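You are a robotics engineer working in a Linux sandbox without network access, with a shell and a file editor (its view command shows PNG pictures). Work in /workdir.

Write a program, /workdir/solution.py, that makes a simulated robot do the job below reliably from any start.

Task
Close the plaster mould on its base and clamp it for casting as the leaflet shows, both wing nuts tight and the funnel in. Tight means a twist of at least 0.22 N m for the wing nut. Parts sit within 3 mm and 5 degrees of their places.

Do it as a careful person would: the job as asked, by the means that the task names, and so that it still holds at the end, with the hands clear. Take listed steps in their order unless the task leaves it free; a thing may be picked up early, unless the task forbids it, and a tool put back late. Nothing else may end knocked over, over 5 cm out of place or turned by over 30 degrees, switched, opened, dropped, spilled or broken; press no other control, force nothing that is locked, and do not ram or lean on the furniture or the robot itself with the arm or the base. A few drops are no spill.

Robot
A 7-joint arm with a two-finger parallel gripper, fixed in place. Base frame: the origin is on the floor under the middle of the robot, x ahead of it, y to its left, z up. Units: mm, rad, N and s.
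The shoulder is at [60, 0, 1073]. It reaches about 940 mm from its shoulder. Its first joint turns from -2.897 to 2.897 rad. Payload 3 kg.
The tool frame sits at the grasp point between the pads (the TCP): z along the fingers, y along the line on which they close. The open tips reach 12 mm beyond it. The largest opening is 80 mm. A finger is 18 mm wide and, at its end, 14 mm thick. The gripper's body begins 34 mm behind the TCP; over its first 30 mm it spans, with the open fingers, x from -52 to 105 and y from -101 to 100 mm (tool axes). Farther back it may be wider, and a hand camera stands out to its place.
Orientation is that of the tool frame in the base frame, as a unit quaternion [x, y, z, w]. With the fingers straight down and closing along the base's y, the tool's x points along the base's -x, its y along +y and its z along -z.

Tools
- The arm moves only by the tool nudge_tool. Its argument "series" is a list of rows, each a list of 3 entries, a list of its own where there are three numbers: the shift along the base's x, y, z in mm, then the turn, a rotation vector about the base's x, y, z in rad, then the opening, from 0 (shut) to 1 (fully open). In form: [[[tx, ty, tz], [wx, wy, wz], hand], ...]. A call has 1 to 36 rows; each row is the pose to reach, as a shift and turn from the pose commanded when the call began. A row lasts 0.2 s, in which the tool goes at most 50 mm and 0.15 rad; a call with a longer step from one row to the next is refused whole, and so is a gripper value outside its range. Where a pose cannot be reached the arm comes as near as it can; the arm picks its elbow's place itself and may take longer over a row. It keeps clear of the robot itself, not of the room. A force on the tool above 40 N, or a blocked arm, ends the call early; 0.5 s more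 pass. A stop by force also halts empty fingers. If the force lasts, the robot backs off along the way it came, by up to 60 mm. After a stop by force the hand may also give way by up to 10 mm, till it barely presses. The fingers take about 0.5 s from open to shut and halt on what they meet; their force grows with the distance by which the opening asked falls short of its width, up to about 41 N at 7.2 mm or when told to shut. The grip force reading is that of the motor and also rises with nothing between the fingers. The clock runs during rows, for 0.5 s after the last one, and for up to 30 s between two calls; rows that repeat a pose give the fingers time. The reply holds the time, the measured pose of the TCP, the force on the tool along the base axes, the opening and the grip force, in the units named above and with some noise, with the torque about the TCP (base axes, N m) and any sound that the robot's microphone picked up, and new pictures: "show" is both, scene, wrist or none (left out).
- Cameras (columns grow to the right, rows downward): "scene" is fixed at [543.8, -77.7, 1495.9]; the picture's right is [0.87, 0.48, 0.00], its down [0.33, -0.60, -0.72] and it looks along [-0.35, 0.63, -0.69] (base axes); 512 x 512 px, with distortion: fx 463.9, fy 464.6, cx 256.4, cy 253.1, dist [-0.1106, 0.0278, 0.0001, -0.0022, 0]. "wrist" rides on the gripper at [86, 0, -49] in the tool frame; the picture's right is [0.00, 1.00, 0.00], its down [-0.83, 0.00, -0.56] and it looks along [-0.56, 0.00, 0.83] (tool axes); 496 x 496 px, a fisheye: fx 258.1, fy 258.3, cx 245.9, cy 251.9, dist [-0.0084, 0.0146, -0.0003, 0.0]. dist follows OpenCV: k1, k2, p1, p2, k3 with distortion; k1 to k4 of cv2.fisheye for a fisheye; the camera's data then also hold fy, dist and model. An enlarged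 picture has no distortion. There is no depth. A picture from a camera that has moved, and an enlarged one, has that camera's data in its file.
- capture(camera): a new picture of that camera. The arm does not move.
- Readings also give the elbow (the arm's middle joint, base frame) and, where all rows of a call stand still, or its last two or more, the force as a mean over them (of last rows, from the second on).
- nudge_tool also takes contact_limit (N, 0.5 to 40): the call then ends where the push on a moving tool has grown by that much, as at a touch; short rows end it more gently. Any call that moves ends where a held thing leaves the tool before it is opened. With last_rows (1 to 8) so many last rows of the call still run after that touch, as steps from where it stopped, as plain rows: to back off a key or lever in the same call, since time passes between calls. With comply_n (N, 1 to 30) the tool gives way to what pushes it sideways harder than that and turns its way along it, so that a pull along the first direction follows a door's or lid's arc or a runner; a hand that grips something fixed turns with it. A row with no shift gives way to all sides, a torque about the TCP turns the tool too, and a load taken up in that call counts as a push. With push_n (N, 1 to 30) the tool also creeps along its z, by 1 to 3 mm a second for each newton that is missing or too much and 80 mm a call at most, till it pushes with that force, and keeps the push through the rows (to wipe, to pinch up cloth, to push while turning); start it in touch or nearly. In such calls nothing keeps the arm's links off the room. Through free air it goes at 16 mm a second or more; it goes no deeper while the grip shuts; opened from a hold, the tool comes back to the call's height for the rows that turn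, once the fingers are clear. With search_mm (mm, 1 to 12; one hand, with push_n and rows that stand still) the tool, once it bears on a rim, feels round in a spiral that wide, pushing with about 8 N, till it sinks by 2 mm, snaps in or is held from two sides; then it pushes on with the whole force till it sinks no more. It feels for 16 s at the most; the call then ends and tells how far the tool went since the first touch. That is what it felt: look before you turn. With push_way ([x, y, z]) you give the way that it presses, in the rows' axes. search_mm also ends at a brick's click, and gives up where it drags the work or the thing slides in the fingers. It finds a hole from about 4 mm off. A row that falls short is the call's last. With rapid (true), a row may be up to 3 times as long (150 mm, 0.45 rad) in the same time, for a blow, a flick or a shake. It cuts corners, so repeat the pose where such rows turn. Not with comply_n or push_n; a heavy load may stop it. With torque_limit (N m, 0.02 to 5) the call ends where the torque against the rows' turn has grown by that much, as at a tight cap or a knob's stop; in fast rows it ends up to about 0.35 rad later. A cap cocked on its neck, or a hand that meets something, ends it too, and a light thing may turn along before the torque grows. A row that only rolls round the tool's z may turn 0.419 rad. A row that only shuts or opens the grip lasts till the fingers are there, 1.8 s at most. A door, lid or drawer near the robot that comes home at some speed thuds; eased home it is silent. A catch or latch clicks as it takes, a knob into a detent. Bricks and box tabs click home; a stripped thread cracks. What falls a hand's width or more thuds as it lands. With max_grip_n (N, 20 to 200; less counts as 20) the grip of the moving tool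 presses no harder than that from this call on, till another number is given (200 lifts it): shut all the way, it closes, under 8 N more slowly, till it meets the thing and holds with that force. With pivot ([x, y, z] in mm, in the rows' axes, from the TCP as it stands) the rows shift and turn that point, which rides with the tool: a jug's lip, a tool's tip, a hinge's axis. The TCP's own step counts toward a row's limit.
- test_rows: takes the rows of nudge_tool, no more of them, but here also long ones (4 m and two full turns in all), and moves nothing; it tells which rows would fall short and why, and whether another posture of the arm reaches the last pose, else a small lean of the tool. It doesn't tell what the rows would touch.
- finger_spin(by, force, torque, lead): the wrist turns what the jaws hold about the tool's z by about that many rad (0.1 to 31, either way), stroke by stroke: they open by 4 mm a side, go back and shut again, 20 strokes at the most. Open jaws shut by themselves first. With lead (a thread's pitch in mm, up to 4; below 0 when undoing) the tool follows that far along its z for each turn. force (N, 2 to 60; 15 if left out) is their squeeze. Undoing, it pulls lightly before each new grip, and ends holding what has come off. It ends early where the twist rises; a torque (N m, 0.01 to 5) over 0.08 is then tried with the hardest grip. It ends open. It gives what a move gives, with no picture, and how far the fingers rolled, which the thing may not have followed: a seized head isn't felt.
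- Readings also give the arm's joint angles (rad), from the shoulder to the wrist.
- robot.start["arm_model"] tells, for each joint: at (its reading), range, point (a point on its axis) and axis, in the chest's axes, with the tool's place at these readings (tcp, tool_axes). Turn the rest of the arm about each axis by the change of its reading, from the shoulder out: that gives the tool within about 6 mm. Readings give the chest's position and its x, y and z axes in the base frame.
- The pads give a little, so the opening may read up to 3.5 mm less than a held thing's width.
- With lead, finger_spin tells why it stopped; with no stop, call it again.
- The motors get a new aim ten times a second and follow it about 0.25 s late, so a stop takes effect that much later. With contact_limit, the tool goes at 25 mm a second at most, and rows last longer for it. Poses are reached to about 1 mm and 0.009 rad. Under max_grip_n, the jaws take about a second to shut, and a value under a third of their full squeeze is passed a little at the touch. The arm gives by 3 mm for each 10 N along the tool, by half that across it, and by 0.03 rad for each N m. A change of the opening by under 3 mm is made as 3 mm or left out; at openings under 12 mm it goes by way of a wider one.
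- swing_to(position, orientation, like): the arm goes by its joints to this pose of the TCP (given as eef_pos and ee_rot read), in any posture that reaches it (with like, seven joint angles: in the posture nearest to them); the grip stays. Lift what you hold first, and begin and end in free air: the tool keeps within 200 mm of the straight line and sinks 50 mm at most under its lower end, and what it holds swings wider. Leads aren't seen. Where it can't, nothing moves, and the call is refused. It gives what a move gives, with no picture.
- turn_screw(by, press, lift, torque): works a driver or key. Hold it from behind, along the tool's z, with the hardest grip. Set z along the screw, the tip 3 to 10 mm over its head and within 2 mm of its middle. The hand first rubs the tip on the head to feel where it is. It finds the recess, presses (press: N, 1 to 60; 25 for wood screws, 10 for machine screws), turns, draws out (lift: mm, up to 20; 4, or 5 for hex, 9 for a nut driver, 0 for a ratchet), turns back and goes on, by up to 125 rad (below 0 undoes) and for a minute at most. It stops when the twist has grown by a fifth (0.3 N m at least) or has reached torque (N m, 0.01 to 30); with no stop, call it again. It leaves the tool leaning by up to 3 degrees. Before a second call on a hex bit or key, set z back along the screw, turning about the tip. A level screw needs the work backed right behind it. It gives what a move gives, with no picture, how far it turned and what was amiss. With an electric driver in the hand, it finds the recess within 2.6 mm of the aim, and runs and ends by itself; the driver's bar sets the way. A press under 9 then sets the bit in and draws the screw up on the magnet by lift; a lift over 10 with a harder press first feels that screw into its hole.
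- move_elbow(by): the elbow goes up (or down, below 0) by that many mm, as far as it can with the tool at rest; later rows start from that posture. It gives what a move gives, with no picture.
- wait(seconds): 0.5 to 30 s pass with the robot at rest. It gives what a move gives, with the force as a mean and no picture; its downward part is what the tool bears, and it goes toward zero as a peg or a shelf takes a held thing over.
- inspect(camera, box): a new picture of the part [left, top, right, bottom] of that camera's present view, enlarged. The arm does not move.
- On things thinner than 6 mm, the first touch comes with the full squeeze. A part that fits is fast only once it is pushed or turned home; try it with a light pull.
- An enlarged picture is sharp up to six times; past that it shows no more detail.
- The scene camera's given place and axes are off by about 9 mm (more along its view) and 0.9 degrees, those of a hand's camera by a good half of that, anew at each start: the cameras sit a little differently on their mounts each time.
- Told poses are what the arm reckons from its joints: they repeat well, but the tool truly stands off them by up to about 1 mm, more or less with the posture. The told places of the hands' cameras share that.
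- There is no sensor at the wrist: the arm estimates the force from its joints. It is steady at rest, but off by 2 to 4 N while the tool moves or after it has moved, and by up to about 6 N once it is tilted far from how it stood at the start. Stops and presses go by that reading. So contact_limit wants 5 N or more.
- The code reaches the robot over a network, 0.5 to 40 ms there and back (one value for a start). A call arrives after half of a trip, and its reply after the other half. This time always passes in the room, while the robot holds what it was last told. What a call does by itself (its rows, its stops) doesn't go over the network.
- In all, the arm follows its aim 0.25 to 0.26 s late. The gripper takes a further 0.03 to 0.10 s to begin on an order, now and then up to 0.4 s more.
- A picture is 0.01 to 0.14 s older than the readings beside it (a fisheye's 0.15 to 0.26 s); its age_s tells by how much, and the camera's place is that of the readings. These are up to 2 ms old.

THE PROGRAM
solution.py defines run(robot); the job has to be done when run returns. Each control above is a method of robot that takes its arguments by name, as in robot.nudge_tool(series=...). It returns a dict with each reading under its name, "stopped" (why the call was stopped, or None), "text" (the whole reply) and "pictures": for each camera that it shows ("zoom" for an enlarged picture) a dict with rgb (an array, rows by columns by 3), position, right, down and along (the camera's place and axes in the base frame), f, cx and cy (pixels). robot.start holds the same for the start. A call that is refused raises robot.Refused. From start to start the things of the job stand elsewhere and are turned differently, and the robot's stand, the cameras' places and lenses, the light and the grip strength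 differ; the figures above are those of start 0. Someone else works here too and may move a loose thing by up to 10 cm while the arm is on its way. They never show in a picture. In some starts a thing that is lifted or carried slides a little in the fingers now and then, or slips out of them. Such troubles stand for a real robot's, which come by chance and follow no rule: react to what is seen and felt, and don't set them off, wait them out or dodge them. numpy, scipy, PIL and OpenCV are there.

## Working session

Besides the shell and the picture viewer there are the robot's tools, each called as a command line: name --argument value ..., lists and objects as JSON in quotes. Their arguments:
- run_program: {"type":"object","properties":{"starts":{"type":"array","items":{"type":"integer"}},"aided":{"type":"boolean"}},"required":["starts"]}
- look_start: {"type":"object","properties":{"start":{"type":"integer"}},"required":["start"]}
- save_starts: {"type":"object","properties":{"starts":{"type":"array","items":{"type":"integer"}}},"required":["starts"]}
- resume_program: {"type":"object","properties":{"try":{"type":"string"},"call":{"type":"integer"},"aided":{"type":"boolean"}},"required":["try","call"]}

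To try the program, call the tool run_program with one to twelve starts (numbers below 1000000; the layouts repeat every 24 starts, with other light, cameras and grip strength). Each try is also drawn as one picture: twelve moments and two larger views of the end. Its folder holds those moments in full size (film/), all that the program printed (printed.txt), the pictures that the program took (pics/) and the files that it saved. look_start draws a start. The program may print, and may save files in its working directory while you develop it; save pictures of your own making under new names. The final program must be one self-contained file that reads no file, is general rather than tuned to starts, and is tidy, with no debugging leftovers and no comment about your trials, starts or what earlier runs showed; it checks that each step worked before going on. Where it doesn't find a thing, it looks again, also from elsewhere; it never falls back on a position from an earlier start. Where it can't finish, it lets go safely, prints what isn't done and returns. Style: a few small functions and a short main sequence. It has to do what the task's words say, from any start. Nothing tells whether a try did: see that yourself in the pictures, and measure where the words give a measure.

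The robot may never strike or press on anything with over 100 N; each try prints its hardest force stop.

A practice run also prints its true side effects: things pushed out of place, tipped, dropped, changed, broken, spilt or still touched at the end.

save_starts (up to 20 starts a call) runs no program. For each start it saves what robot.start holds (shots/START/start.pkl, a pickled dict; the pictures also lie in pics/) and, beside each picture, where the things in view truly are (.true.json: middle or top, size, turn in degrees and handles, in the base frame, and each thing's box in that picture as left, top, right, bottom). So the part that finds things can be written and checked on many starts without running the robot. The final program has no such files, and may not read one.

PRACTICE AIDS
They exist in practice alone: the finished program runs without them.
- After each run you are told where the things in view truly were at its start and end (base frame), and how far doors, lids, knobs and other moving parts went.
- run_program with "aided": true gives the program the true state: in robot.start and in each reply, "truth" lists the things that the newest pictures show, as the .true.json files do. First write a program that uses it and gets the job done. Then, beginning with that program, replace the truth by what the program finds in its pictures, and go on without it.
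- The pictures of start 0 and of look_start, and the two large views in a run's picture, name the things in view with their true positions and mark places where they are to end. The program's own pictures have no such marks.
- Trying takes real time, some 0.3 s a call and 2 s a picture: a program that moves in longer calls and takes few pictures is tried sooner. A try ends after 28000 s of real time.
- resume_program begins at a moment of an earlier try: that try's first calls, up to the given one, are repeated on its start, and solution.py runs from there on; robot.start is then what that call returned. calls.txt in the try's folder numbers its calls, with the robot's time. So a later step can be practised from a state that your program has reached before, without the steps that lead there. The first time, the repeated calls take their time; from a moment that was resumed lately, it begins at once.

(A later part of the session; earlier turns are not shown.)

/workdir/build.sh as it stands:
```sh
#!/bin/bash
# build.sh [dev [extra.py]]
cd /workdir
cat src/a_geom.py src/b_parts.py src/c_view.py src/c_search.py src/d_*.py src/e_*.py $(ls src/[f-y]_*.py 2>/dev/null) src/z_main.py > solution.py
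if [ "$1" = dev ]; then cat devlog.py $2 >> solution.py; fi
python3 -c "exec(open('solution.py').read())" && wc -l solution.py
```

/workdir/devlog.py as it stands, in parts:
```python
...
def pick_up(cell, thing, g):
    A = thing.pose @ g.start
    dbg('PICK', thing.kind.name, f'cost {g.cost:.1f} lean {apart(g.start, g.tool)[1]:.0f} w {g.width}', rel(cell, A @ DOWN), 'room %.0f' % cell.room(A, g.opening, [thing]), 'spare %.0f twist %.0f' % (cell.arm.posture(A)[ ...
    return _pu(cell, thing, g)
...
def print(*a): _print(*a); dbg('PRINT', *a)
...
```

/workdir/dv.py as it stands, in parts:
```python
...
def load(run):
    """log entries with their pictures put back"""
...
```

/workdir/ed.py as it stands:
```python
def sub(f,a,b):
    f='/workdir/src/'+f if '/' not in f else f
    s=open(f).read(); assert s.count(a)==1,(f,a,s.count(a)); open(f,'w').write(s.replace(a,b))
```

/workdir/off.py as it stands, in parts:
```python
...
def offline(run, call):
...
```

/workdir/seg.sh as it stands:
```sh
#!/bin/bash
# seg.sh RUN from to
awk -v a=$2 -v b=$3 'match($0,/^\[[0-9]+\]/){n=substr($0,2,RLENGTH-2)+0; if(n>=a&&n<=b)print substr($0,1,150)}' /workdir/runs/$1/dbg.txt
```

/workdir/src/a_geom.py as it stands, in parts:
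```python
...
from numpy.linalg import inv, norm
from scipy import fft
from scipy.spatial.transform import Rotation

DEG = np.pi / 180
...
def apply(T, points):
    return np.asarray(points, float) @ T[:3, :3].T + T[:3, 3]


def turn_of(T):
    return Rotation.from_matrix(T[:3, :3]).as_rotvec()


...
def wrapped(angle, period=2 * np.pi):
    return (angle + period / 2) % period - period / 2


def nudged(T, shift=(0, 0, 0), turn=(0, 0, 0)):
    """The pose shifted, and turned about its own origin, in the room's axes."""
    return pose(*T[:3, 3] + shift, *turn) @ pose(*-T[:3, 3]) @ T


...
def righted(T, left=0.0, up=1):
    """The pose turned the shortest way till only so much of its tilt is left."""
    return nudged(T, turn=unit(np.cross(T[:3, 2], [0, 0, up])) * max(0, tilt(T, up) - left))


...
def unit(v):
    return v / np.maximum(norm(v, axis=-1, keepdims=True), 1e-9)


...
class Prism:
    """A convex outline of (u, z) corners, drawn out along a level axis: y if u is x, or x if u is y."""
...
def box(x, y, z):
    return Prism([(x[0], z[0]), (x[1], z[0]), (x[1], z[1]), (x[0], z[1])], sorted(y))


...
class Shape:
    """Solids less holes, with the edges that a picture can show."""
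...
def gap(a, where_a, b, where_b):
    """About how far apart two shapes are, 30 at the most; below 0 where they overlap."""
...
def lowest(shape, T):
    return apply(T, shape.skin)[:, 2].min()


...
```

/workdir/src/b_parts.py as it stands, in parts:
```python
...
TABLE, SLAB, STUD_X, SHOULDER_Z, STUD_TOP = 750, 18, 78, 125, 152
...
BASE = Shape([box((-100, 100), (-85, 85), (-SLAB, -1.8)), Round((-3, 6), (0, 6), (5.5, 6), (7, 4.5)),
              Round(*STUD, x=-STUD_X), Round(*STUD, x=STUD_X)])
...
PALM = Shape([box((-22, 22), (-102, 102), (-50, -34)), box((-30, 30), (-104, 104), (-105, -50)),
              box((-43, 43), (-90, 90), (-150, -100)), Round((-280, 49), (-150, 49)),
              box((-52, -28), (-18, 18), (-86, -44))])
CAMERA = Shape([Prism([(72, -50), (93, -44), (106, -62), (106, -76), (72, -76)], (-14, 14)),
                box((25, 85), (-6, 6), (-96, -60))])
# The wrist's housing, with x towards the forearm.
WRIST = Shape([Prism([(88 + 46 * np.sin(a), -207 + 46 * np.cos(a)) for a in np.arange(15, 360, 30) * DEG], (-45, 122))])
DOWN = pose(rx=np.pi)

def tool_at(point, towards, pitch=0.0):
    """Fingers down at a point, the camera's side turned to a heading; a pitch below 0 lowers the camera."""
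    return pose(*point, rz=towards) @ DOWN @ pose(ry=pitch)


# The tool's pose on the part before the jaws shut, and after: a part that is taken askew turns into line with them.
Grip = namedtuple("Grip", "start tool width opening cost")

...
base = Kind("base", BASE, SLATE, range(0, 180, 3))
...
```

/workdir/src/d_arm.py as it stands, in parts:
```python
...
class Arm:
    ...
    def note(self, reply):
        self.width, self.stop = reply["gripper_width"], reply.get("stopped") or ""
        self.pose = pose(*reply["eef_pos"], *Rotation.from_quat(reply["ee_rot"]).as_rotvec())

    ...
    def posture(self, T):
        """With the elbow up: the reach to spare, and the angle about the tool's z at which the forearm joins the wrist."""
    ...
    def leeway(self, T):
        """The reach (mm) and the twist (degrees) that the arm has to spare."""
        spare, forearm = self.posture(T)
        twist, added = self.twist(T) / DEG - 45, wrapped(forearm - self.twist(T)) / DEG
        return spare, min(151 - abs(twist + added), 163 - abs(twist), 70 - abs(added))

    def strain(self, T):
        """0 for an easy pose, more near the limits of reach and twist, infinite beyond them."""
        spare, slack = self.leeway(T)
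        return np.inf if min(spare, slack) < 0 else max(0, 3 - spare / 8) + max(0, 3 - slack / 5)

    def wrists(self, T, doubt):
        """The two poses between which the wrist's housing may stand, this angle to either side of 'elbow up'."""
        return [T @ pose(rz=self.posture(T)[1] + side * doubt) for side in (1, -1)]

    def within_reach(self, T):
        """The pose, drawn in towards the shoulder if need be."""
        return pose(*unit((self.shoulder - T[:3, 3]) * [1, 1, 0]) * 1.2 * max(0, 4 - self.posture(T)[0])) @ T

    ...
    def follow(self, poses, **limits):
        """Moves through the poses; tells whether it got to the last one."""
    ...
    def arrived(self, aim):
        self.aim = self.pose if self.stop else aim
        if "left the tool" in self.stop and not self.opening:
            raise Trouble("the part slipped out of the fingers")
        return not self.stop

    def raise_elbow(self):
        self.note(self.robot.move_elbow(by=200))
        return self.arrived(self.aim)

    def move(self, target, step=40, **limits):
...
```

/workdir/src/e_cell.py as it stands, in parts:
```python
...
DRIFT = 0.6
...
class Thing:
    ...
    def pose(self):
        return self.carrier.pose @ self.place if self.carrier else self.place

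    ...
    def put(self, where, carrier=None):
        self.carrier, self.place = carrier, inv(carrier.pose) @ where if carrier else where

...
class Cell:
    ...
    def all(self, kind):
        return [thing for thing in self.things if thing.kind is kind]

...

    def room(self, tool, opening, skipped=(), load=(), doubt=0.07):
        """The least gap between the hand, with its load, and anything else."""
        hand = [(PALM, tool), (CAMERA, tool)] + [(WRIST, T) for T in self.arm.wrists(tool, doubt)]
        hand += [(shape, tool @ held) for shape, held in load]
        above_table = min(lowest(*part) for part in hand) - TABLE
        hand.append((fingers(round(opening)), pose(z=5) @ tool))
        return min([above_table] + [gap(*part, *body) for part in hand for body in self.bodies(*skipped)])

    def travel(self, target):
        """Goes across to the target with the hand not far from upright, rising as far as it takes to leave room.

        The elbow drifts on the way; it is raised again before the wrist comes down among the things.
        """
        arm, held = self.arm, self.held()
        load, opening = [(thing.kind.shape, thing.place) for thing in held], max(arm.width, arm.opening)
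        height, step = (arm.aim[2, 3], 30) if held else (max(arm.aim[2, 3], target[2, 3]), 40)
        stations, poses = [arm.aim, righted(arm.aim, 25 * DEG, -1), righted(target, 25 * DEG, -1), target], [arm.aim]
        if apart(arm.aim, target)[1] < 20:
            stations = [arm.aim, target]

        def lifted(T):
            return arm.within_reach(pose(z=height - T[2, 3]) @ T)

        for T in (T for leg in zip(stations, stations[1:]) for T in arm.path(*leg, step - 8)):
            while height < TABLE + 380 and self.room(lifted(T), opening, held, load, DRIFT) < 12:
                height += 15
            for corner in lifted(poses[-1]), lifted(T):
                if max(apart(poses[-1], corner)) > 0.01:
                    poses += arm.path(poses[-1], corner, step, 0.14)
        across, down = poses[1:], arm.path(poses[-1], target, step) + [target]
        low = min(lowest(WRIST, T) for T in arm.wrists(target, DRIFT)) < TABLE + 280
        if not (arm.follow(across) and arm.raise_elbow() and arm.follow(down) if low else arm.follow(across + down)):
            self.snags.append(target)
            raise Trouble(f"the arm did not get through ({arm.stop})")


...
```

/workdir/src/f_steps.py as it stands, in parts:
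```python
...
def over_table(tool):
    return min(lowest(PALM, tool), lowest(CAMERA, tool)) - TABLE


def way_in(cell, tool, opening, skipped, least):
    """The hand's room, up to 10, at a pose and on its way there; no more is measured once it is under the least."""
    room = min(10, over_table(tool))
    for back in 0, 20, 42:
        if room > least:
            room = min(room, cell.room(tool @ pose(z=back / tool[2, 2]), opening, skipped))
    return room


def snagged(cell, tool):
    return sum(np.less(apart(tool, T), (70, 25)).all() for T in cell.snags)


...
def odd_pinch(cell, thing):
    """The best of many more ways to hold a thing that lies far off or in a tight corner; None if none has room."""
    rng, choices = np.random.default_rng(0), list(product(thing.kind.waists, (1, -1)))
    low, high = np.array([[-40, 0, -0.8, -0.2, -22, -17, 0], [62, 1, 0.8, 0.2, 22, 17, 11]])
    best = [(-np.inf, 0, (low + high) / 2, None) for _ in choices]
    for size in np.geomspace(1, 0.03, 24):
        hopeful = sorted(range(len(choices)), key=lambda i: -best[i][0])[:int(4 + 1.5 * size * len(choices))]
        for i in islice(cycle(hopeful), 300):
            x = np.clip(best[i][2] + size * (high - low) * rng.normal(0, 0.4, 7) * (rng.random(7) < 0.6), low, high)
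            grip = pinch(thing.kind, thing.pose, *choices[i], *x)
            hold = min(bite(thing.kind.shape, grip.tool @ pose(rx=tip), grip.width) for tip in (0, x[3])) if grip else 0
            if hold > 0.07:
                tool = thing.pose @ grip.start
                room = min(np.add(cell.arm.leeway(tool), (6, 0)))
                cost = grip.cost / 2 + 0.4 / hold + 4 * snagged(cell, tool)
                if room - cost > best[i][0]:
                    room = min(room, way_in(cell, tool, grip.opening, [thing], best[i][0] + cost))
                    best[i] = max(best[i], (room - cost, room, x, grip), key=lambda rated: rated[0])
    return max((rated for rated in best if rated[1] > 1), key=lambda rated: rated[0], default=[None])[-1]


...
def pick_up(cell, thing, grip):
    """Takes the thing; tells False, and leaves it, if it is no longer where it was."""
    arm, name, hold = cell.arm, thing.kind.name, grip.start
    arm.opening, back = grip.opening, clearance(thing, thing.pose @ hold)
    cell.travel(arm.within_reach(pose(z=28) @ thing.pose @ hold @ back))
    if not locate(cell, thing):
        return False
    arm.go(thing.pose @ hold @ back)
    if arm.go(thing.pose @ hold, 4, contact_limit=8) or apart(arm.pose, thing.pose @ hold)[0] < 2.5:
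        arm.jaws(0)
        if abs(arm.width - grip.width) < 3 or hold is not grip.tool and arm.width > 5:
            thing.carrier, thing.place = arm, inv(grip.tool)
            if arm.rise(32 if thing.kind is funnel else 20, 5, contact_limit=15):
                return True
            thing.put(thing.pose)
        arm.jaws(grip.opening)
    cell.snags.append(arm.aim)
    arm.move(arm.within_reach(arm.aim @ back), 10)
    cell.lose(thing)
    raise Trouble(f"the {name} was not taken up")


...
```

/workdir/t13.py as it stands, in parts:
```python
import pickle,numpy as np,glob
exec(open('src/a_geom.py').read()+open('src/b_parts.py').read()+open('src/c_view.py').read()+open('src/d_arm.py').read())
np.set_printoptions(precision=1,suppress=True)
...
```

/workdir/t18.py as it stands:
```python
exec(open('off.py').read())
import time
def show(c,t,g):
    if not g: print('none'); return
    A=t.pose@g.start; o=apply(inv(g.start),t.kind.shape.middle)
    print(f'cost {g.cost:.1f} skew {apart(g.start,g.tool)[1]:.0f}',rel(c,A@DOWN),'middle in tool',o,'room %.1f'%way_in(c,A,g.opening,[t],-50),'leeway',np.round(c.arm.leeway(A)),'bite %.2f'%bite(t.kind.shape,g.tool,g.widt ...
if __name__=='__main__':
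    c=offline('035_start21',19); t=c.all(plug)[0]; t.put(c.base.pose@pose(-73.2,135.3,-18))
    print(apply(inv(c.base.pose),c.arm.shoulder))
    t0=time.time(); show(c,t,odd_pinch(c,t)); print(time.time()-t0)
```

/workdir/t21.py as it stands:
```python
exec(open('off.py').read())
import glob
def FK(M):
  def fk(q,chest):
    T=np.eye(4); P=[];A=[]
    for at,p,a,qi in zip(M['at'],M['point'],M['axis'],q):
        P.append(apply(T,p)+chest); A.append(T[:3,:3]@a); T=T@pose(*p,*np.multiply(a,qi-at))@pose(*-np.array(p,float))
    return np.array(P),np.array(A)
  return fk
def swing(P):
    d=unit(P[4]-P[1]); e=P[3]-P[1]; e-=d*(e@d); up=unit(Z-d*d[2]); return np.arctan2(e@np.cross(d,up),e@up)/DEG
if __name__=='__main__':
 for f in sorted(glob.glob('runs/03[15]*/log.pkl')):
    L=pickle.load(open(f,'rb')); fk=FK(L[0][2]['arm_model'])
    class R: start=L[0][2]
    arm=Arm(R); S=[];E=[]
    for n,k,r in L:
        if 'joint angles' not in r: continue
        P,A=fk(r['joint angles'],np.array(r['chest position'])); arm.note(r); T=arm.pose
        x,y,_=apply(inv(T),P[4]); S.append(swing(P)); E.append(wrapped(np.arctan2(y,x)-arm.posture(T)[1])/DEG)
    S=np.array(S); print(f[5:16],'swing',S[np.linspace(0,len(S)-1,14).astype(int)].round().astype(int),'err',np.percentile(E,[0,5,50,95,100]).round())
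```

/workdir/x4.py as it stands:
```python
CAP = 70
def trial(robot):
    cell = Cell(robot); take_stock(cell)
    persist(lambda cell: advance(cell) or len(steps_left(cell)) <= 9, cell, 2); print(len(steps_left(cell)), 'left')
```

run_program --starts '[45,23]' --aided true

```text
start 45: the program ran to its end; ended at 142 s after 63 calls; force stops 0; side effects: none; picture: runs/038_start45/film.png
truly, at the start (base frame, mm): plaster foot plug middle [474.0, 748.0, 761.0], turned -156.0 degrees; plaster mould half middle [314.0, 835.0, 802.0], turned -41.0 degrees; plaster mould half middle [599.0, 554.0, 802.0], turned -125.0 degrees; mould yoke middle [536.0, 399.0, 773.0], turned -161.0 degrees; mould yoke middle [634.0, 423.0, 773.0], turned 48.0 degrees; plaster collar middle [169.0, 707.0, 763.0], turned 161.0 degrees; clamp bar middle [275.0, 566.0, 758.0], turned 136.0 degrees; slip funnel middle [244.0, 764.0, 788.0], turned 131.0 degrees; wing nut middle [285.0, 717.0, 791.0], turned 41.0 degrees; wing nut middle [317.0, 681.0, 791.0], turned 41.0 degrees
truly, at the end (base frame, mm): plaster foot plug middle [431.0, 602.0, 779.0], turned -156.0 degrees; plaster mould half middle [314.0, 835.0, 802.0], turned -41.0 degrees; plaster mould half middle [599.0, 554.0, 802.0], turned -125.0 degrees; mould yoke middle [536.0, 399.0, 773.0], turned -161.0 degrees; mould yoke middle [634.0, 423.0, 773.0], turned 48.0 degrees; plaster collar middle [169.0, 707.0, 763.0], turned 161.0 degrees; clamp bar middle [275.0, 566.0, 758.0], turned 136.0 degrees; wing nut middle [285.0, 717.0, 791.0], turned 41.0 degrees; wing nut middle [317.0, 681.0, 791.0], turned 41.0 degrees; casting base middle [431.0, 602.0, 835.0], turned -46.0 degrees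; funnel rest middle [277.0, 726.0, 768.0], turned -49.0 degrees; leaflet middle [651.0, 844.0, 883.0], turned -55.0 degrees
truly, parts that move: spares box back clip turns from 0 (shut) to 120 (open) degrees: 0 at the start, 0 to 0 on the way, 0 at the end
9 left

start 23: the program ran to its end; ended at 88 s after 42 calls; force stops 0; side effects: none; picture: runs/038_start23/film.png
truly, at the start (base frame, mm): plaster foot plug middle [275.0, 759.0, 761.0], turned -24.0 degrees; plaster mould half middle [83.0, 856.0, 802.0], turned -37.0 degrees; plaster mould half middle [480.0, 384.0, 802.0], turned 37.0 degrees; mould yoke middle [349.0, 398.0, 773.0], turned 168.0 degrees; mould yoke middle [414.0, 506.0, 773.0], turned 56.0 degrees; plaster collar middle [-26.0, 639.0, 763.0], turned 22.0 degrees; clamp bar middle [130.0, 492.0, 758.0], turned -49.0 degrees; slip funnel middle [11.0, 784.0, 788.0], turned 132.0 degrees; wing nut middle [52.0, 738.0, 791.0], turned 42.0 degrees; wing nut middle [85.0, 702.0, 791.0], turned 42.0 degrees
truly, at the end (base frame, mm): plaster foot plug middle [220.0, 601.0, 779.0], turned 68.0 degrees; plaster mould half middle [83.0, 856.0, 802.0], turned -37.0 degrees; plaster mould half middle [480.0, 384.0, 802.0], turned 37.0 degrees; mould yoke middle [349.0, 398.0, 773.0], turned 168.0 degrees; mould yoke middle [414.0, 506.0, 773.0], turned 56.0 degrees; plaster collar middle [-26.0, 639.0, 763.0], turned 22.0 degrees; clamp bar middle [130.0, 492.0, 758.0], turned -49.0 degrees; slip funnel middle [11.0, 784.0, 788.0], turned 132.0 degrees; wing nut middle [52.0, 738.0, 791.0], turned 42.0 degrees; wing nut middle [85.0, 702.0, 791.0], turned 42.0 degrees; casting base middle [219.0, 601.0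, 835.0], turned -45.0 degrees; funnel rest middle [44.0, 747.0, 768.0], turned -48.0 degrees; leaflet middle [450.0, 839.0, 883.0], turned -35.0 degrees
truly, parts that move: spares box back clip turns from 0 (shut) to 120 (open) degrees: 0 at the start, 0 to 0 on the way, 0 at the end; tool box back clip turns from 0 (shut) to 120 (open) degrees: 0 at the start, 0 to 0 on the way, 0 at the end
9 left
```

```bash
cd /workdir && ./seg.sh 038_start45 19 70; cat runs/038_start45/calls.txt | sed -n '5,40p' | tr '\n' ';'; python3 - <<'E'
exec(open('/workdir/t21.py').read().split("if __name__")[0])
for run in ('038_start45','038_start23'):
  L=pickle.load(open(f'runs/{run}/log.pkl','rb')); fk=FK(L[0][2]['arm_model'])
  for i,(n,k,r) in enumerate(L):
    if 'leant' in r.get('text',''): print(i,[l for l in r['text'].split('\n') if 'leant' in l])
    if n=='move_elbow':
        print(i,[(round(swing(fk(L[j][2]['joint angles'],np.array(r['chest position']))[0])),L[j][2]['eef_pos'],L[j][2]['time']) for j in (i-1,i,i+1)],r['stopped'],r['text'].split('\n')[-1])
E
```

```text
[19] fit leaflet 3 0.70 [-15.8 325.  -18. ] yaw -9.2 tilt 0.0 
[19] fit bar 3 0.85 [ -85.7 -135.9  -18. ] yaw -179.5 tilt 0.0 
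[19] fit rest 3 0.78 [-197.2  -21.4  -18. ] yaw -3.5 tilt 0.0 
[19] fit mould half 3 0.85 [-246.7   63.2  -18. ] yaw 3.7 tilt 0.0 
[19] fit mould half 3 0.70 [133.6  81.4 -18. ] yaw -80.1 tilt 0.0 
[19] fit yoke 3 0.79 [269.5  16.4 -18. ] yaw 92.7 tilt 0.0 
[19] fit yoke 3 0.75 [217.  -69.4 -18. ] yaw 63.8 tilt 0.0 
[19] fit collar 3 0.72 [-259.7 -111.1  -18. ] yaw -0.0 tilt 0.0 
[19] fit plug 3 0.72 [-73.6 133.4 -18. ] yaw -0.0 tilt 0.0 
[19] fit funnel 3 0.62 [-247.   -18.2   12. ] yaw -3.5 tilt 0.0 
[19] fit wing nut 3 0.75 [-137.3  -24.9   12. ] yaw 86.4 tilt 0.0 
[19] fit wing nut 3 0.76 [-185.3  -21.9   12. ] yaw 86.3 tilt 0.0 
[19] PICK plug cost 2.8 lean 0 w 48 [-69.3 129.8   2.1] yaw -29.9 tilt 26.7 room 1 spare -4 twist 44
[23] fit plug 1 0.81 [-73.4 135.  -19.3] yaw -0.0 tilt 0.0 
[24] fit plug 1 0.81 [-73.3 135.2 -17.9] yaw -0.0 tilt 0.0 
[30] PUT plug [320. -60. -18.] yaw -0.1 tilt 0.0 tool [324.8 -62.8   2.1] yaw -30.1 tilt 26.7 room 18
[35] grasp plug [ 2.  -0.2  3. ] [ 0. -0.  0.] 0.86 w 46.2 
[40] PICK plug cost 0.0 lean 0 w 48 [320.4 -59.9  -3.5] yaw -30.1 tilt 0.0 room 10 spare 144 twist 74
[44] fit plug 1 0.87 [320.3 -60.  -18.3] yaw -0.1 tilt 0.0 
[45] fit plug 1 0.87 [320.4 -60.1 -18.2] yaw -0.1 tilt 0.0 
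[54] grasp plug [ 0.8 -0.1  0.4] [0.  0.3 0. ] 0.71 w 46.4 
[54] measure base  0.88 by [-0.9  0.1 -0.8] [-0.   0.1 -0.9]  
[56] lower True [0.1 0.5 0.9] [-0.4, -0.2, 1.5]
[57] grasp plug [ 0.   0.  -0.1] [-0.1  0.7 -0. ] 0.74 w 46.4 
[63] measure base  0.94 by [-0.1  0.8  1.1] [0. 0. 0.]  
[63] measure plug  0.83 by [-0.2 -0.7 -1.5] [0.1 0.5 0. ] [-0.2 -0.3 -0.3] yaw 0.1 tilt 0.1 
[63] PRINT 9 left
[63] cpu 65
5 14.4 s inspect;6 17.6 s nudge_tool;7 17.7 s inspect;8 21.2 s nudge_tool;9 21.3 s inspect;10 25.8 s nudge_tool;11 25.9 s inspect;12 29.4 s nudge_tool;13 29.4 s inspect;14 37.5 s nudge_tool;15 37.5 s capture;16 40.1 s nudge_tool;17 40.1 s capture;18 44.2 s nudge_tool;19 44.3 s capture;20 77.9 s nudge_tool;21 79.1 s move_elbow;22 81.0 s nudge_tool;23 81.1 s inspect;24 81.7 s inspect;25 83.8 s nudge_tool;26 85.7 s nudge_tool;27 87.0 s nudge_tool;28 88.8 s nudge_tool;29 89.9 s nudge_tool;30 92.4 s nudge_tool;31 98.8 s nudge_tool;32 99.6 s move_elbow;33 101.5 s nudge_tool;34 101.5 s capture;35 101.6 s inspect;36 104.7 s nudge_tool;37 105.7 s nudge_tool;38 107.0 s nudge_tool;39 108.5 s nudge_tool;40 109.6 s nudge_tool;21 [(25, [474.6, 732.6, 1049.8], 77.9), (8, [474.0, 732.9, 1049.4], 79.1), (9, [474.9, 733.2, 818.6], 81.0)] None chest axes: [[1.0, 0.0, 0.0], [0.0, 1.0, 0.0], [0.0, 0.0, 1.0]]
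26 ['the forearm leant on something, up to 14 N']
27 ['the forearm leant on something, up to 26 N']
28 ['the forearm leant on something, up to 17 N']
32 [(4, [615.4, 328.1, 950.8], 98.8), (4, [615.4, 328.4, 950.8], 99.6), (7, [615.4, 328.6, 789.2], 101.5)] None chest axes: [[1.0, 0.0, 0.0], [0.0, 1.0, 0.0], [0.0, 0.0, 1.0]]
42 [(-5, [613.8, 333.2, 818.4], 112.2), (-5, [613.8, 333.2, 818.5], 113.1), (-5, [613.8, 333.2, 818.5], 114.0)] None chest axes: [[1.0, 0.0, 0.0], [0.0, 1.0, 0.0], [0.0, 0.0, 1.0]]
51 [(-3, [428.8, 602.6, 951.0], 126.8), (-3, [428.5, 601.5, 950.1], 127.7), (-4, [428.4, 601.4, 804.9], 129.4)] None chest axes: [[1.0, 0.0, 0.0], [0.0, 1.0, 0.0], [0.0, 0.0, 1.0]]
21 [(-16, [269.6, 740.5, 1047.8], 60.4), (-16, [269.0, 740.1, 1048.1], 61.3), (-17, [273.5, 756.4, 817.5], 63.2)] None chest axes: [[1.0, 0.0, 0.0], [0.0, 1.0, 0.0], [0.0, 0.0, 1.0]]
30 [(-3, [219.2, 600.8, 904.0], 75.2), (-3, [219.4, 600.9, 903.7], 76.1), (-4, [219.3, 601.2, 804.9], 77.6)] None chest axes: [[1.0, 0.0, 0.0], [0.0, 1.0, 0.0], [0.0, 0.0, 1.0]]
```

```bash
cd /workdir && cat > t22.py <<'E'
exec(open('/workdir/t21.py').read().split("if __name__")[0])
import re
for f in sorted(glob.glob('runs/*/log.pkl')):
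  run=f.split('/')[1]
  try: L=pickle.load(open(f,'rb')); S=pickle.load(open(f'runs/{run}/states.pkl','rb'))
  except Exception: continue
  if 'arm_model' in L[0][2]: M=L[0][2]['arm_model']
  fk=FK(M); off=min(S)
  for i,(n,k,r) in enumerate(L):
    m=[l for l in r.get('text','').split('\n') if 'leant' in l]
    if m and S.get(i+off):
        P,A=fk(r['joint angles'],np.array(r['chest position'])); B=np.array(S[i+off]['things'][0][2])
        F=np.eye(4); F[:3,0]=-A[4]; F[:3,1]=A[5]; F[:3,2]=np.cross(-A[4],A[5]); F[:3,3]=P[4]
        T=pose(*r['eef_pos'],*Rotation.from_quat(r['ee_rot']).as_rotvec()); u=unit(P[4]-T[:3,3]+207*T[:3,2])
        print(run,i+off,m[0][4:],'a6.(zxu) %.0f'%(A[5]@np.cross(T[:3,2],u)),[apply(inv(F)@B,(x,0,z)).round().tolist() for x in(-78,78) for z in (152,125) if norm(apply(inv(F)@B,(x,0,z)))<200])
E
python3 t22.py
```

```text
018_start3 23 forearm leant on something, up to 25 N a6.(zxu) 1 [[9.0, 31.0, 50.0], [-7.0, 33.0, 72.0], [43.0, -117.0, 89.0], [26.0, -115.0, 110.0]]
018_start3 24 forearm leant on something, up to 22 N a6.(zxu) 1 [[9.0, 31.0, 50.0], [-7.0, 33.0, 72.0], [43.0, -116.0, 89.0], [26.0, -114.0, 111.0]]
018_start3 29 wrist leant on something, up to 25 N a6.(zxu) 1 [[-26.0, -37.0, 34.0], [-45.0, -35.0, 53.0]]
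026_start51 24 forearm leant on something, up to 7 N a6.(zxu) 1 [[13.0, 31.0, 49.0], [-3.0, 34.0, 70.0], [50.0, -112.0, 99.0], [34.0, -109.0, 120.0]]
026_start51 25 forearm leant on something, up to 12 N a6.(zxu) 1 [[13.0, 30.0, 47.0], [-3.0, 34.0, 68.0], [50.0, -113.0, 97.0], [33.0, -110.0, 118.0]]
026_start51 26 forearm leant on something, up to 7 N a6.(zxu) 1 [[2.0, 34.0, 62.0], [-14.0, 38.0, 84.0], [39.0, -109.0, 112.0], [23.0, -105.0, 133.0]]
027_start32 283 forearm leant on something, up to 30 N a6.(zxu) 1 [[35.0, 110.0, 40.0], [20.0, 123.0, 58.0]]
027_start32 284 forearm leant on something, up to 30 N a6.(zxu) 1 [[35.0, 109.0, 40.0], [20.0, 122.0, 58.0]]
027_start32 285 forearm leant on something, up to 30 N a6.(zxu) 1 [[17.0, 122.0, 62.0], [2.0, 135.0, 80.0]]
027_start32 314 forearm leant on something, up to 47 N a6.(zxu) 1 [[2.0, 123.0, 32.0], [-15.0, 134.0, 49.0]]
027_start32 317 forearm leant on something, up to 11 N a6.(zxu) 1 [[-0.0, 121.0, 31.0], [-17.0, 132.0, 49.0]]
035_start21 100 wrist leant on something, up to 12 N a6.(zxu) 1 [[-80.0, 93.0, 61.0], [-91.0, 83.0, 83.0], [-10.0, -44.0, 34.0], [-21.0, -54.0, 57.0]]
035_start21 101 wrist leant on something, up to 15 N a6.(zxu) 1 [[-72.0, 92.0, 57.0], [-83.0, 83.0, 80.0], [-5.0, -46.0, 33.0], [-16.0, -56.0, 56.0]]
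035_start21 130 wrist leant on something, up to 21 N a6.(zxu) 1 [[-51.0, 84.0, 54.0], [-64.0, 71.0, 74.0], [2.0, -52.0, 0.0], [-11.0, -65.0, 20.0]]
035_start21 131 wrist leant on something, up to 17 N a6.(zxu) 1 [[-35.0, 86.0, 42.0], [-47.0, 73.0, 62.0], [14.0, -51.0, -15.0], [2.0, -64.0, 6.0]]
035_start21 132 wrist leant on something, up to 14 N a6.(zxu) 1 [[-37.0, 85.0, 44.0], [-49.0, 73.0, 65.0], [13.0, -51.0, -12.0], [1.0, -64.0, 9.0]]
035_start21 133 wrist leant on something, up to 5 N a6.(zxu) 1 [[-37.0, 87.0, 44.0], [-49.0, 74.0, 65.0], [13.0, -50.0, -12.0], [0.0, -63.0, 9.0]]
035_start21 134 wrist leant on something, up to 6 N a6.(zxu) 1 [[-52.0, 87.0, 50.0], [-65.0, 74.0, 70.0], [1.0, -50.0, -3.0], [-12.0, -63.0, 17.0]]
038_start45 26 forearm leant on something, up to 14 N a6.(zxu) 1 [[-30.0, 73.0, 42.0], [-42.0, 63.0, 64.0], [8.0, -71.0, -6.0], [-4.0, -81.0, 16.0]]
038_start45 27 forearm leant on something, up to 26 N a6.(zxu) 1 [[-29.0, 73.0, 42.0], [-41.0, 63.0, 64.0], [9.0, -71.0, -6.0], [-3.0, -81.0, 16.0]]
038_start45 28 forearm leant on something, up to 17 N a6.(zxu) 1 [[-47.0, 65.0, 50.0], [-61.0, 55.0, 71.0], [-7.0, -78.0, 3.0], [-21.0, -89.0, 24.0]]
```

```bash
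cd /workdir && cat > t23.py <<'E'
exec(open('t18.py').read().split("if __name__")[0])
c=offline('038_start45',19); t=c.all(plug)[0]; t.put(c.base.pose@pose(-73.3,135.2,-18)); arm=c.arm
def ring(r): return [(r*np.sin(a),r*np.cos(a)) for a in np.arange(15,360,30)*DEG]
W5=Shape([Prism(ring(45),(-47,20)),Prism(ring(50),(20,120)),box((0,200),(60,115),(-45,45))])
def link(T,sw):
    forearm = to_shoulder = (arm.shoulder - T[:3, 3]) @ T[:3, :3] + 207 * Z
    for _ in range(5):
        chord = to_shoulder - 88 * unit(forearm * [1, 1, 0])
        span, chord = norm(chord), unit(chord)
        slope = np.arccos(min(1, (span ** 2 + 393 ** 2 - 327 ** 2) / (2 * 393 * span))) + 0.21
        up=unit(T[2, :3] - chord * (T[2, :3] @ chord)); up=up*np.cos(sw)+np.cross(chord,up)*np.sin(sw)
        forearm = np.cos(slope) * chord + np.sin(slope) * up
    return 712-span, T@pose(rz=np.arctan2(forearm[1],forearm[0]))@pose(88,0,-207,ry=-np.arcsin(forearm[2]))
if __name__=='__main__':
 for aside in (0,13):
  for sw in (-60,-40,-20,0,20,40,60):
    best=(-99,)
    for yaw in list(range(-130,-19,10))+list(range(60,121,10)):
      for pitch in range(-36,41,3):
        if abs(pitch)<18: continue
        tool=c.base.pose@tool_at((-73.3,135.2,1),yaw*DEG,pitch*DEG); tool=nudged(tool,3*unit(-tool[:3,2]*[1,1,0])+aside*tool[:3,1]*np.sign(tool[:3,1]@c.base.pose[:3,0]))
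        sp,F=link(tool,sw*DEG)
        if sp<-4 or sp+6<best[0] or arm.leeway(tool)[1]<0: continue
        r=min(sp+6,over_table(tool),*[gap(s,T,BASE,c.base.pose) for s,T in((PALM,tool),(CAMERA,tool),(W5,F))])
        best=max(best,(round(r,1),yaw,pitch,round(sp)))
    print(aside,sw,best)
E
python3 t23.py
```

```text
0 -60 (np.float64(3.9), 110, 24, 2)
0 -40 (np.float64(7.5), 110, 27, 8)
0 -20 (np.float64(2.7), 110, 30, 16)
0 0 (np.float64(-2.0), 110, 33, 22)
0 20 (np.float64(-5.1), 110, 36, 21)
0 40 (np.float64(-4.7), 70, 33, 7)
0 60 (np.float64(-4.7), 70, 33, 5)
13 -60 (np.float64(4.6), 100, 24, 3)
13 -40 (np.float64(5.1), 100, 24, 4)
13 -20 (np.float64(7.0), 100, 27, 11)
13 0 (np.float64(2.6), 100, 30, 19)
13 20 (np.float64(-3.6), 100, 33, 21)
13 40 (np.float64(-5.2), 80, 27, 10)
13 60 (np.float64(-5.1), 60, 33, 5)
```

```bash
cd /workdir && grep -n "posture\|wrists\|leeway\|DRIFT\|WRIST\|Grip(" src/*.py devlog.py | cut -c1-170
```

```text
src/b_parts.py:53:WRIST = Shape([Prism([(88 + 46 * np.sin(a), -207 + 46 * np.cos(a)) for a in np.arange(15, 360, 30) * DEG], (-45, 122))])
src/b_parts.py:71:        found.append(Grip(tool, tool, width, width + 2 * play, cost + abs(pitch) / (8 * DEG) + i / 2))
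src/b_parts.py:77:    return [Grip(grip.tool @ pose(rx=side * lean * DEG), grip.tool, grip.width, min(78, grip.width + 2 * play), grip.cost + lean / 3)
src/b_parts.py:105:    return Grip(start, inv(where) @ pose(z=lift) @ tool, width, opening, cost + (abs(aside) + abs(along) + back) / 8)
src/d_arm.py:23:    def posture(self, T):
src/d_arm.py:33:    def leeway(self, T):
src/d_arm.py:35:        spare, forearm = self.posture(T)
src/d_arm.py:41:        spare, slack = self.leeway(T)
src/d_arm.py:44:    def wrists(self, T, doubt):
src/d_arm.py:46:        return [T @ pose(rz=self.posture(T)[1] + side * doubt) for side in (1, -1)]
src/d_arm.py:50:        return pose(*unit((self.shoulder - T[:3, 3]) * [1, 1, 0]) * 1.2 * max(0, 4 - self.posture(T)[0])) @ T
src/e_cell.py:6:DRIFT = 0.6
src/e_cell.py:119:        hand = [(PALM, tool), (CAMERA, tool)] + [(WRIST, T) for T in self.arm.wrists(tool, doubt)]
src/e_cell.py:141:            while height < TABLE + 380 and self.room(lifted(T), opening, held, load, DRIFT) < 12:
src/e_cell.py:147:        low = min(lowest(WRIST, T) for T in arm.wrists(target, DRIFT)) < TABLE + 280
src/f_steps.py:42:                room = min(np.add(cell.arm.leeway(tool), (6, 0)))
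devlog.py:103:    dbg('PICK', thing.kind.name, f'cost {g.cost:.1f} lean {apart(g.start, g.tool)[1]:.0f} w {g.width}', rel(cell, A @ DOWN), 'room %.0f' % cell.room(A, g.op
```

```bash
cd /workdir && cat > /tmp/e.py <<'E'
from ed import sub
import re
sub('b_parts.py','''# The wrist's housing, with x towards the forearm.
WRIST = Shape([Prism([(88 + 46 * np.sin(a), -207 + 46 * np.cos(a)) for a in np.arange(15, 360, 30) * DEG], (-45, 122))])
''','''# The wrist's housing and the end of the forearm, with x towards the elbow.
WRIST = Shape([Prism([(r * np.sin(a), r * np.cos(a)) for a in np.arange(15, 360, 30) * DEG], span)
               for r, span in ((45, (-47, 20)), (50, (20, 120)))] + [box((0, 150), (60, 115), (-45, 45))])
''')
sub('b_parts.py','''Grip = namedtuple("Grip", "start tool width opening cost")''','''Grip = namedtuple("Grip", "start tool width opening cost swing", defaults=[0.0])''')
s=open('src/d_arm.py').read()
a=s.index('    def posture('); b=s.index('    def strain(')
s=s[:a]+'''    def posture(self, T, swing=0.0):
        """The reach to spare and the forearm's direction in the tool's axes, with the elbow swung aside by an angle."""
        forearm = to_shoulder = (self.shoulder - T[:3, 3]) @ T[:3, :3] + 207 * Z
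        for _ in range(3):
            chord = to_shoulder - 88 * unit(forearm * [1, 1, 0])
            span, chord = norm(chord), unit(chord)
            slope = np.arccos(min(1, (span ** 2 + 393 ** 2 - 327 ** 2) / (2 * 393 * span))) + 0.21
            aside = unit(np.cross(chord, T[2, :3]))
            forearm = np.cos(slope) * chord + np.sin(slope) * (np.sin(swing) * aside - np.cos(swing) * np.cross(chord, aside))
        return 712 - span, forearm

    def leeway(self, T, swing=0.0):
        """The reach (mm) and the twist (degrees) that the arm has to spare."""
        spare, (x, y, _) = self.posture(T, swing)
        twist, added = self.twist(T) / DEG - 45, wrapped(np.arctan2(y, x) - self.twist(T)) / DEG
        return spare, min(151 - abs(twist + added), 163 - abs(twist), 70 - abs(added))

'''+s[b:]
a=s.index('    def wrists('); b=s.index('    def within_reach(')
s=s[:a]+'''    def wrist(self, T, swing):
        x, y, z = self.posture(T, swing)[1]
        return T @ pose(rz=np.arctan2(y, x)) @ pose(88, 0, -207, ry=-np.arcsin(z))

    def joints_for(self, T, swing):
        """The joint angles that bring the tool to this pose, with the elbow swung aside by an angle."""
        model, forearm = self.robot.start["arm_model"], self.wrist(T, swing)[:3, 0]
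        start = pose(*model["tcp"], *Rotation.from_matrix(np.transpose(model["tool_axes"])).as_rotvec())

        def misses(angles):
            links = [pose(*self.robot.start["chest position"])]
            for turn, point, axis in zip(angles - model["at"], np.array(model["point"]), np.array(model["axis"])):
                links.append(links[-1] @ pose(*point, *turn * axis) @ pose(*-point))
            off = inv(T) @ links[-1] @ start
            return np.r_[off[:3, 3] / 100, turn_of(off), links[4][:3, :3] @ model["axis"][4] + forearm]

        return least_squares(misses, self.joints).x

'''+s[b:]
open('src/d_arm.py','w').write(s)
sub('d_arm.py','''        self.width, self.stop = reply["gripper_width"], reply.get("stopped") or ""
''','''        self.width, self.joints, self.stop = reply["gripper_width"], reply["joint angles"], reply.get("stopped") or ""
''')
sub('d_arm.py','''    def raise_elbow(self):
        self.note(self.robot.move_elbow(by=200))
        return self.arrived(self.aim)
''','''    def set_elbow(self, swing):
        """Raises the elbow, or swings it aside by an angle; the latter needs free air round the hand."""
        if swing:
            self.note(self.robot.swing_to(position=self.aim[:3, 3].tolist(), like=self.joints_for(self.aim, swing).tolist(),
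                                          orientation=Rotation.from_matrix(self.aim[:3, :3]).as_quat().tolist()))
        else:
            self.note(self.robot.move_elbow(by=200))
        return self.arrived(self.aim)
''')
sub('a_geom.py','from scipy import fft\n','from scipy import fft\nfrom scipy.optimize import least_squares\n')
sub('e_cell.py','DRIFT = 0.6\n','RAISED, ADRIFT = (-0.25, 0.25), (-0.85, 0.85)  # how far the elbow may stand aside\n')
sub('e_cell.py','load=(), doubt=0.07):','load=(), swings=RAISED):')
sub('e_cell.py','[(WRIST, T) for T in self.arm.wrists(tool, doubt)]','[(WRIST, self.arm.wrist(tool, swing)) for swing in swings]')
sub('e_cell.py','held, load, DRIFT)','held, load, ADRIFT)')
sub('e_cell.py','def travel(self, target):','def travel(self, target, swing=0.0):')
sub('e_cell.py','it is raised again before','it is set again before')
sub('e_cell.py','''        stations, poses = [arm.aim, righted(''','''        height = max(height, TABLE + 300) if swing else height
        stations, poses = [arm.aim, righted(''')
sub('e_cell.py','''        low = min(lowest(WRIST, T) for T in arm.wrists(target, DRIFT)) < TABLE + 280
        if not (arm.follow(across) and arm.raise_elbow() and arm.follow(down) if low''','''        low = swing or min(lowest(WRIST, arm.wrist(target, drift)) for drift in ADRIFT) < TABLE + 280
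        if not (arm.follow(across) and arm.set_elbow(swing) and arm.follow(down) if low''')
sub('f_steps.py','def way_in(cell, tool, opening, skipped, least):','def way_in(cell, tool, opening, skipped, least, swings=RAISED):')
sub('f_steps.py','opening, skipped))\n    return room\n','opening, skipped, (), swings))\n    return room\n')
sub('f_steps.py','''    low, high = np.array([[-40, 0, -0.8, -0.2, -22, -17, 0], [62, 1, 0.8, 0.2, 22, 17, 11]])''','''    low, high = np.array([[-40, 0, -0.8, -0.2, -22, -17, 0, -0.9], [62, 1, 0.8, 0.2, 22, 17, 11, 0.9]])''')
sub('f_steps.py','rng.normal(0, 0.4, 7) * (rng.random(7) < 0.6)','rng.normal(0, 0.4, 8) * (rng.random(8) < 0.6)')
sub('f_steps.py','*choices[i], *x)','*choices[i], *x[:7])')
sub('f_steps.py','''                tool = thing.pose @ grip.start
                room = min(np.add(cell.arm.leeway(tool), (6, 0)))
                cost = grip.cost / 2 + 0.4 / hold + 4 * snagged(cell, tool)
''','''                tool, grip = thing.pose @ grip.start, grip._replace(swing=x[7])
                room = min(np.add(cell.arm.leeway(tool, grip.swing), (5, 0)))
                cost = (grip.cost + abs(grip.swing)) / 2 + 0.6 / hold + 4 * snagged(cell, tool)
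''')
sub('f_steps.py','[thing], best[i][0] + cost))','[thing], best[i][0] + cost, [grip.swing]))')
sub('f_steps.py','thing.pose @ hold @ back))\n    if not locate','thing.pose @ hold @ back), grip.swing)\n    if not locate')
E
PYTHONPATH=. python3 /tmp/e.py; sed -i "s/'room %.0f' % cell.room(A, g.opening, \[thing\]), 'spare %.0f twist %.0f' % (cell.arm.posture(A)\[0\], cell.arm.twist(A) \/ DEG)/'room %.0f' % cell.room(A, g.opening, [thing], (), [g.swing] if g.swing else RAISED), 'spare %.0f twist %.0f swing %.0f' % (cell.arm.posture(A, g.swing)[0], cell.arm.twist(A) \/ DEG, g.swing \/ DEG)/" devlog.py
sed -i "s/way_in(c,A,g.opening,\[t\],-50),'leeway',np.round(c.arm.leeway(A))/way_in(c,A,g.opening,[t],-50,[g.swing]),'swing %.0f'%(g.swing\/DEG),'leeway',np.round(c.arm.leeway(A,g.swing))/" t18.py; python3 t18.py
python3 - <<'E'
exec(open('/workdir/t21.py').read().split("if __name__")[0])
L=pickle.load(open('runs/038_start45/log.pkl','rb')); fk=FK(L[0][2]['arm_model'])
class R: start=L[0][2]
arm=Arm(R); r=L[21][2]; arm.note(r); print(r['joint angles'])
np.set_printoptions(precision=3)
for s in (-40,0,8,40):
    q=arm.joints_for(arm.pose,s*DEG); print(s,q,swing(fk(q,np.array(r['chest position']))[0]))
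E
```

```text
[ 161.3 -687.3  304.9]
cost 4.5 skew 10 [-65.6 129.4  -0.1] yaw 94.7 tilt 24.0 middle in tool [ 3.  -6.9  9.5] room 8.7 swing -45 leeway [ 7. 39.] bite 0.38 twist 169 open 80
33.75168538093567
[0.909, 0.927, 0.173, 0.829, 0.232, 1.086, -0.92]
-40 [ 0.63   1.05   0.817  0.833 -0.388  1.097 -0.72 ] 40.09140993600963
0 [ 0.992  0.918 -0.001  0.833  0.387  1.096 -0.971] -0.020349508563939807
8 [ 1.074  0.926 -0.173  0.825  0.537  1.122 -1.014] -8.060480324988955
40 [ 1.328  1.051 -0.818  0.792  1.109  1.275 -1.133] -40.23871525364132
```

```bash
cd /workdir && ./build.sh dev x4.py
```

```text
1655 solution.py
```

run_program --starts '[45,51,16]' --aided true

```text
start 45: the program ran to its end; ended at 140 s after 63 calls; force stops 0; side effects: none; picture: runs/039_start45/film.png
truly, at the start (base frame, mm): plaster foot plug middle [474.0, 748.0, 761.0], turned -156.0 degrees; plaster mould half middle [314.0, 835.0, 802.0], turned -41.0 degrees; plaster mould half middle [599.0, 554.0, 802.0], turned -125.0 degrees; mould yoke middle [536.0, 399.0, 773.0], turned -161.0 degrees; mould yoke middle [634.0, 423.0, 773.0], turned 48.0 degrees; plaster collar middle [169.0, 707.0, 763.0], turned 161.0 degrees; clamp bar middle [275.0, 566.0, 758.0], turned 136.0 degrees; slip funnel middle [244.0, 764.0, 788.0], turned 131.0 degrees; wing nut middle [285.0, 717.0, 791.0], turned 41.0 degrees; wing nut middle [317.0, 681.0, 791.0], turned 41.0 degrees
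truly, at the end (base frame, mm): plaster foot plug middle [432.0, 601.0, 779.0], turned -68.0 degrees; plaster mould half middle [314.0, 835.0, 802.0], turned -41.0 degrees; plaster mould half middle [599.0, 554.0, 802.0], turned -125.0 degrees; mould yoke middle [536.0, 399.0, 773.0], turned -161.0 degrees; mould yoke middle [634.0, 423.0, 773.0], turned 48.0 degrees; plaster collar middle [169.0, 707.0, 763.0], turned 161.0 degrees; clamp bar middle [275.0, 566.0, 758.0], turned 136.0 degrees; wing nut middle [317.0, 681.0, 791.0], turned 41.0 degrees; casting base middle [431.0, 601.0, 835.0], turned -45.0 degrees; funnel rest middle [277.0, 726.0, 768.0], turned -49.0 degrees; leaflet middle [651.0, 844.0, 883.0], turned -55.0 degrees
truly, parts that move: spares box back clip turns from 0 (shut) to 120 (open) degrees: 0 at the start, 0 to 0 on the way, 0 at the end
9 left

start 51: the program ran to its end; ended at 109 s after 61 calls; force stops 0; side effects: none; picture: runs/039_start51/film.png
truly, at the start (base frame, mm): plaster foot plug middle [847.0, 162.0, 761.0], turned 70.0 degrees; plaster mould half middle [551.0, 324.0, 802.0], turned -61.0 degrees; plaster mould half middle [712.0, -85.0, 802.0], turned 0.0 degrees; mould yoke middle [589.0, -183.0, 773.0], turned 161.0 degrees; mould yoke middle [807.0, -161.0, 773.0], turned 172.0 degrees; plaster collar middle [837.0, 299.0, 763.0], turned 93.0 degrees; clamp bar middle [528.0, 77.0, 758.0], turned -86.0 degrees; slip funnel middle [670.0, 367.0, 788.0], turned 91.0 degrees; wing nut middle [671.0, 305.0, 791.0], turned 1.0 degrees; wing nut middle [672.0, 257.0, 791.0], turned 1.0 degrees; casting base middle [680.0, 70.0, 835.0], turned -90.0 degrees; funnel rest middle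 [671.0, 317.0, 768.0], turned -89.0 degrees
truly, at the end (base frame, mm): plaster foot plug middle [679.0, 70.0, 779.0], turned 85.0 degrees; plaster mould half middle [551.0, 324.0, 802.0], turned -61.0 degrees; plaster mould half middle [712.0, -85.0, 802.0], turned 0.0 degrees; mould yoke middle [589.0, -183.0, 773.0], turned 161.0 degrees; mould yoke middle [807.0, -161.0, 773.0], turned 172.0 degrees; plaster collar middle [837.0, 299.0, 763.0], turned 93.0 degrees; clamp bar middle [528.0, 77.0, 758.0], turned -86.0 degrees; slip funnel middle [670.0, 367.0, 788.0], turned 91.0 degrees; wing nut middle [671.0, 305.0, 791.0], turned 1.0 degrees; wing nut middle [672.0, 257.0, 791.0], turned 1.0 degrees; casting base middle [680.0, 70.0, 835.0], turned -90.0 degrees; funnel rest middle [671.0, 317.0, 768.0], turned -89.0 degrees; leaflet middle [1013.0, 77.0, 883.0], turned -95.0 degrees
truly, parts that move: spares box back clip turns from 0 (shut) to 120 (open) degrees: 0 at the start, 0 to 0 on the way, 0 at the end; rib box back clip turns from 0 (shut) to 120 (open) degrees: 0 at the start, 0 to 0 on the way, 0 at the end
9 left

start 16: the program ran to its end; ended at 133 s after 63 calls; force stops 0; side effects: none; picture: runs/039_start16/film.png
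truly, at the start (base frame, mm): plaster foot plug middle [397.0, 785.0, 761.0], turned -106.0 degrees; plaster mould half middle [282.0, 801.0, 802.0], turned -150.0 degrees; plaster mould half middle [569.0, 553.0, 802.0], turned 55.0 degrees; mould yoke middle [344.0, 415.0, 773.0], turned -131.0 degrees; mould yoke middle [453.0, 438.0, 773.0], turned 28.0 degrees; plaster collar middle [121.0, 651.0, 763.0], turned 178.0 degrees; clamp bar middle [566.0, 326.0, 758.0], turned 16.0 degrees; slip funnel middle [132.0, 786.0, 788.0], turned 144.0 degrees; wing nut middle [182.0, 750.0, 791.0], turned 54.0 degrees; wing nut middle [221.0, 721.0, 791.0], turned 54.0 degrees; funnel rest middle [173.0, 757.0, 768.0], turned -36.0 degrees; casting base middle [361.0, 601.0, 835.0], turned -45.0 degrees
truly, at the end (base frame, mm): plaster foot plug middle [361.0, 601.0, 779.0], turned -74.0 degrees; plaster mould half middle [282.0, 801.0, 802.0], turned -150.0 degrees; plaster mould half middle [569.0, 553.0, 802.0], turned 55.0 degrees; mould yoke middle [344.0, 415.0, 773.0], turned -131.0 degrees; mould yoke middle [453.0, 438.0, 773.0], turned 28.0 degrees; plaster collar middle [121.0, 651.0, 763.0], turned 178.0 degrees; clamp bar middle [566.0, 326.0, 758.0], turned 16.0 degrees; slip funnel middle [132.0, 786.0, 788.0], turned 144.0 degrees; wing nut middle [182.0, 750.0, 791.0], turned 54.0 degrees; wing nut middle [221.0, 721.0, 791.0], turned 54.0 degrees; casting base middle [361.0, 601.0, 835.0], turned -45.0 degrees; funnel rest middle [173.0, 757.0, 768.0], turned -36.0 degrees; leaflet middle [566.0, 847.0, 883.0], turned -48.0 degrees
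truly, parts that move: spares box back clip turns from 0 (shut) to 120 (open) degrees: 0 at the start, 0 to 0 on the way, 0 at the end; rib box back clip turns from 0 (shut) to 120 (open) degrees: 0 at the start, 0 to 0 on the way, 0 at the end
9 left
```

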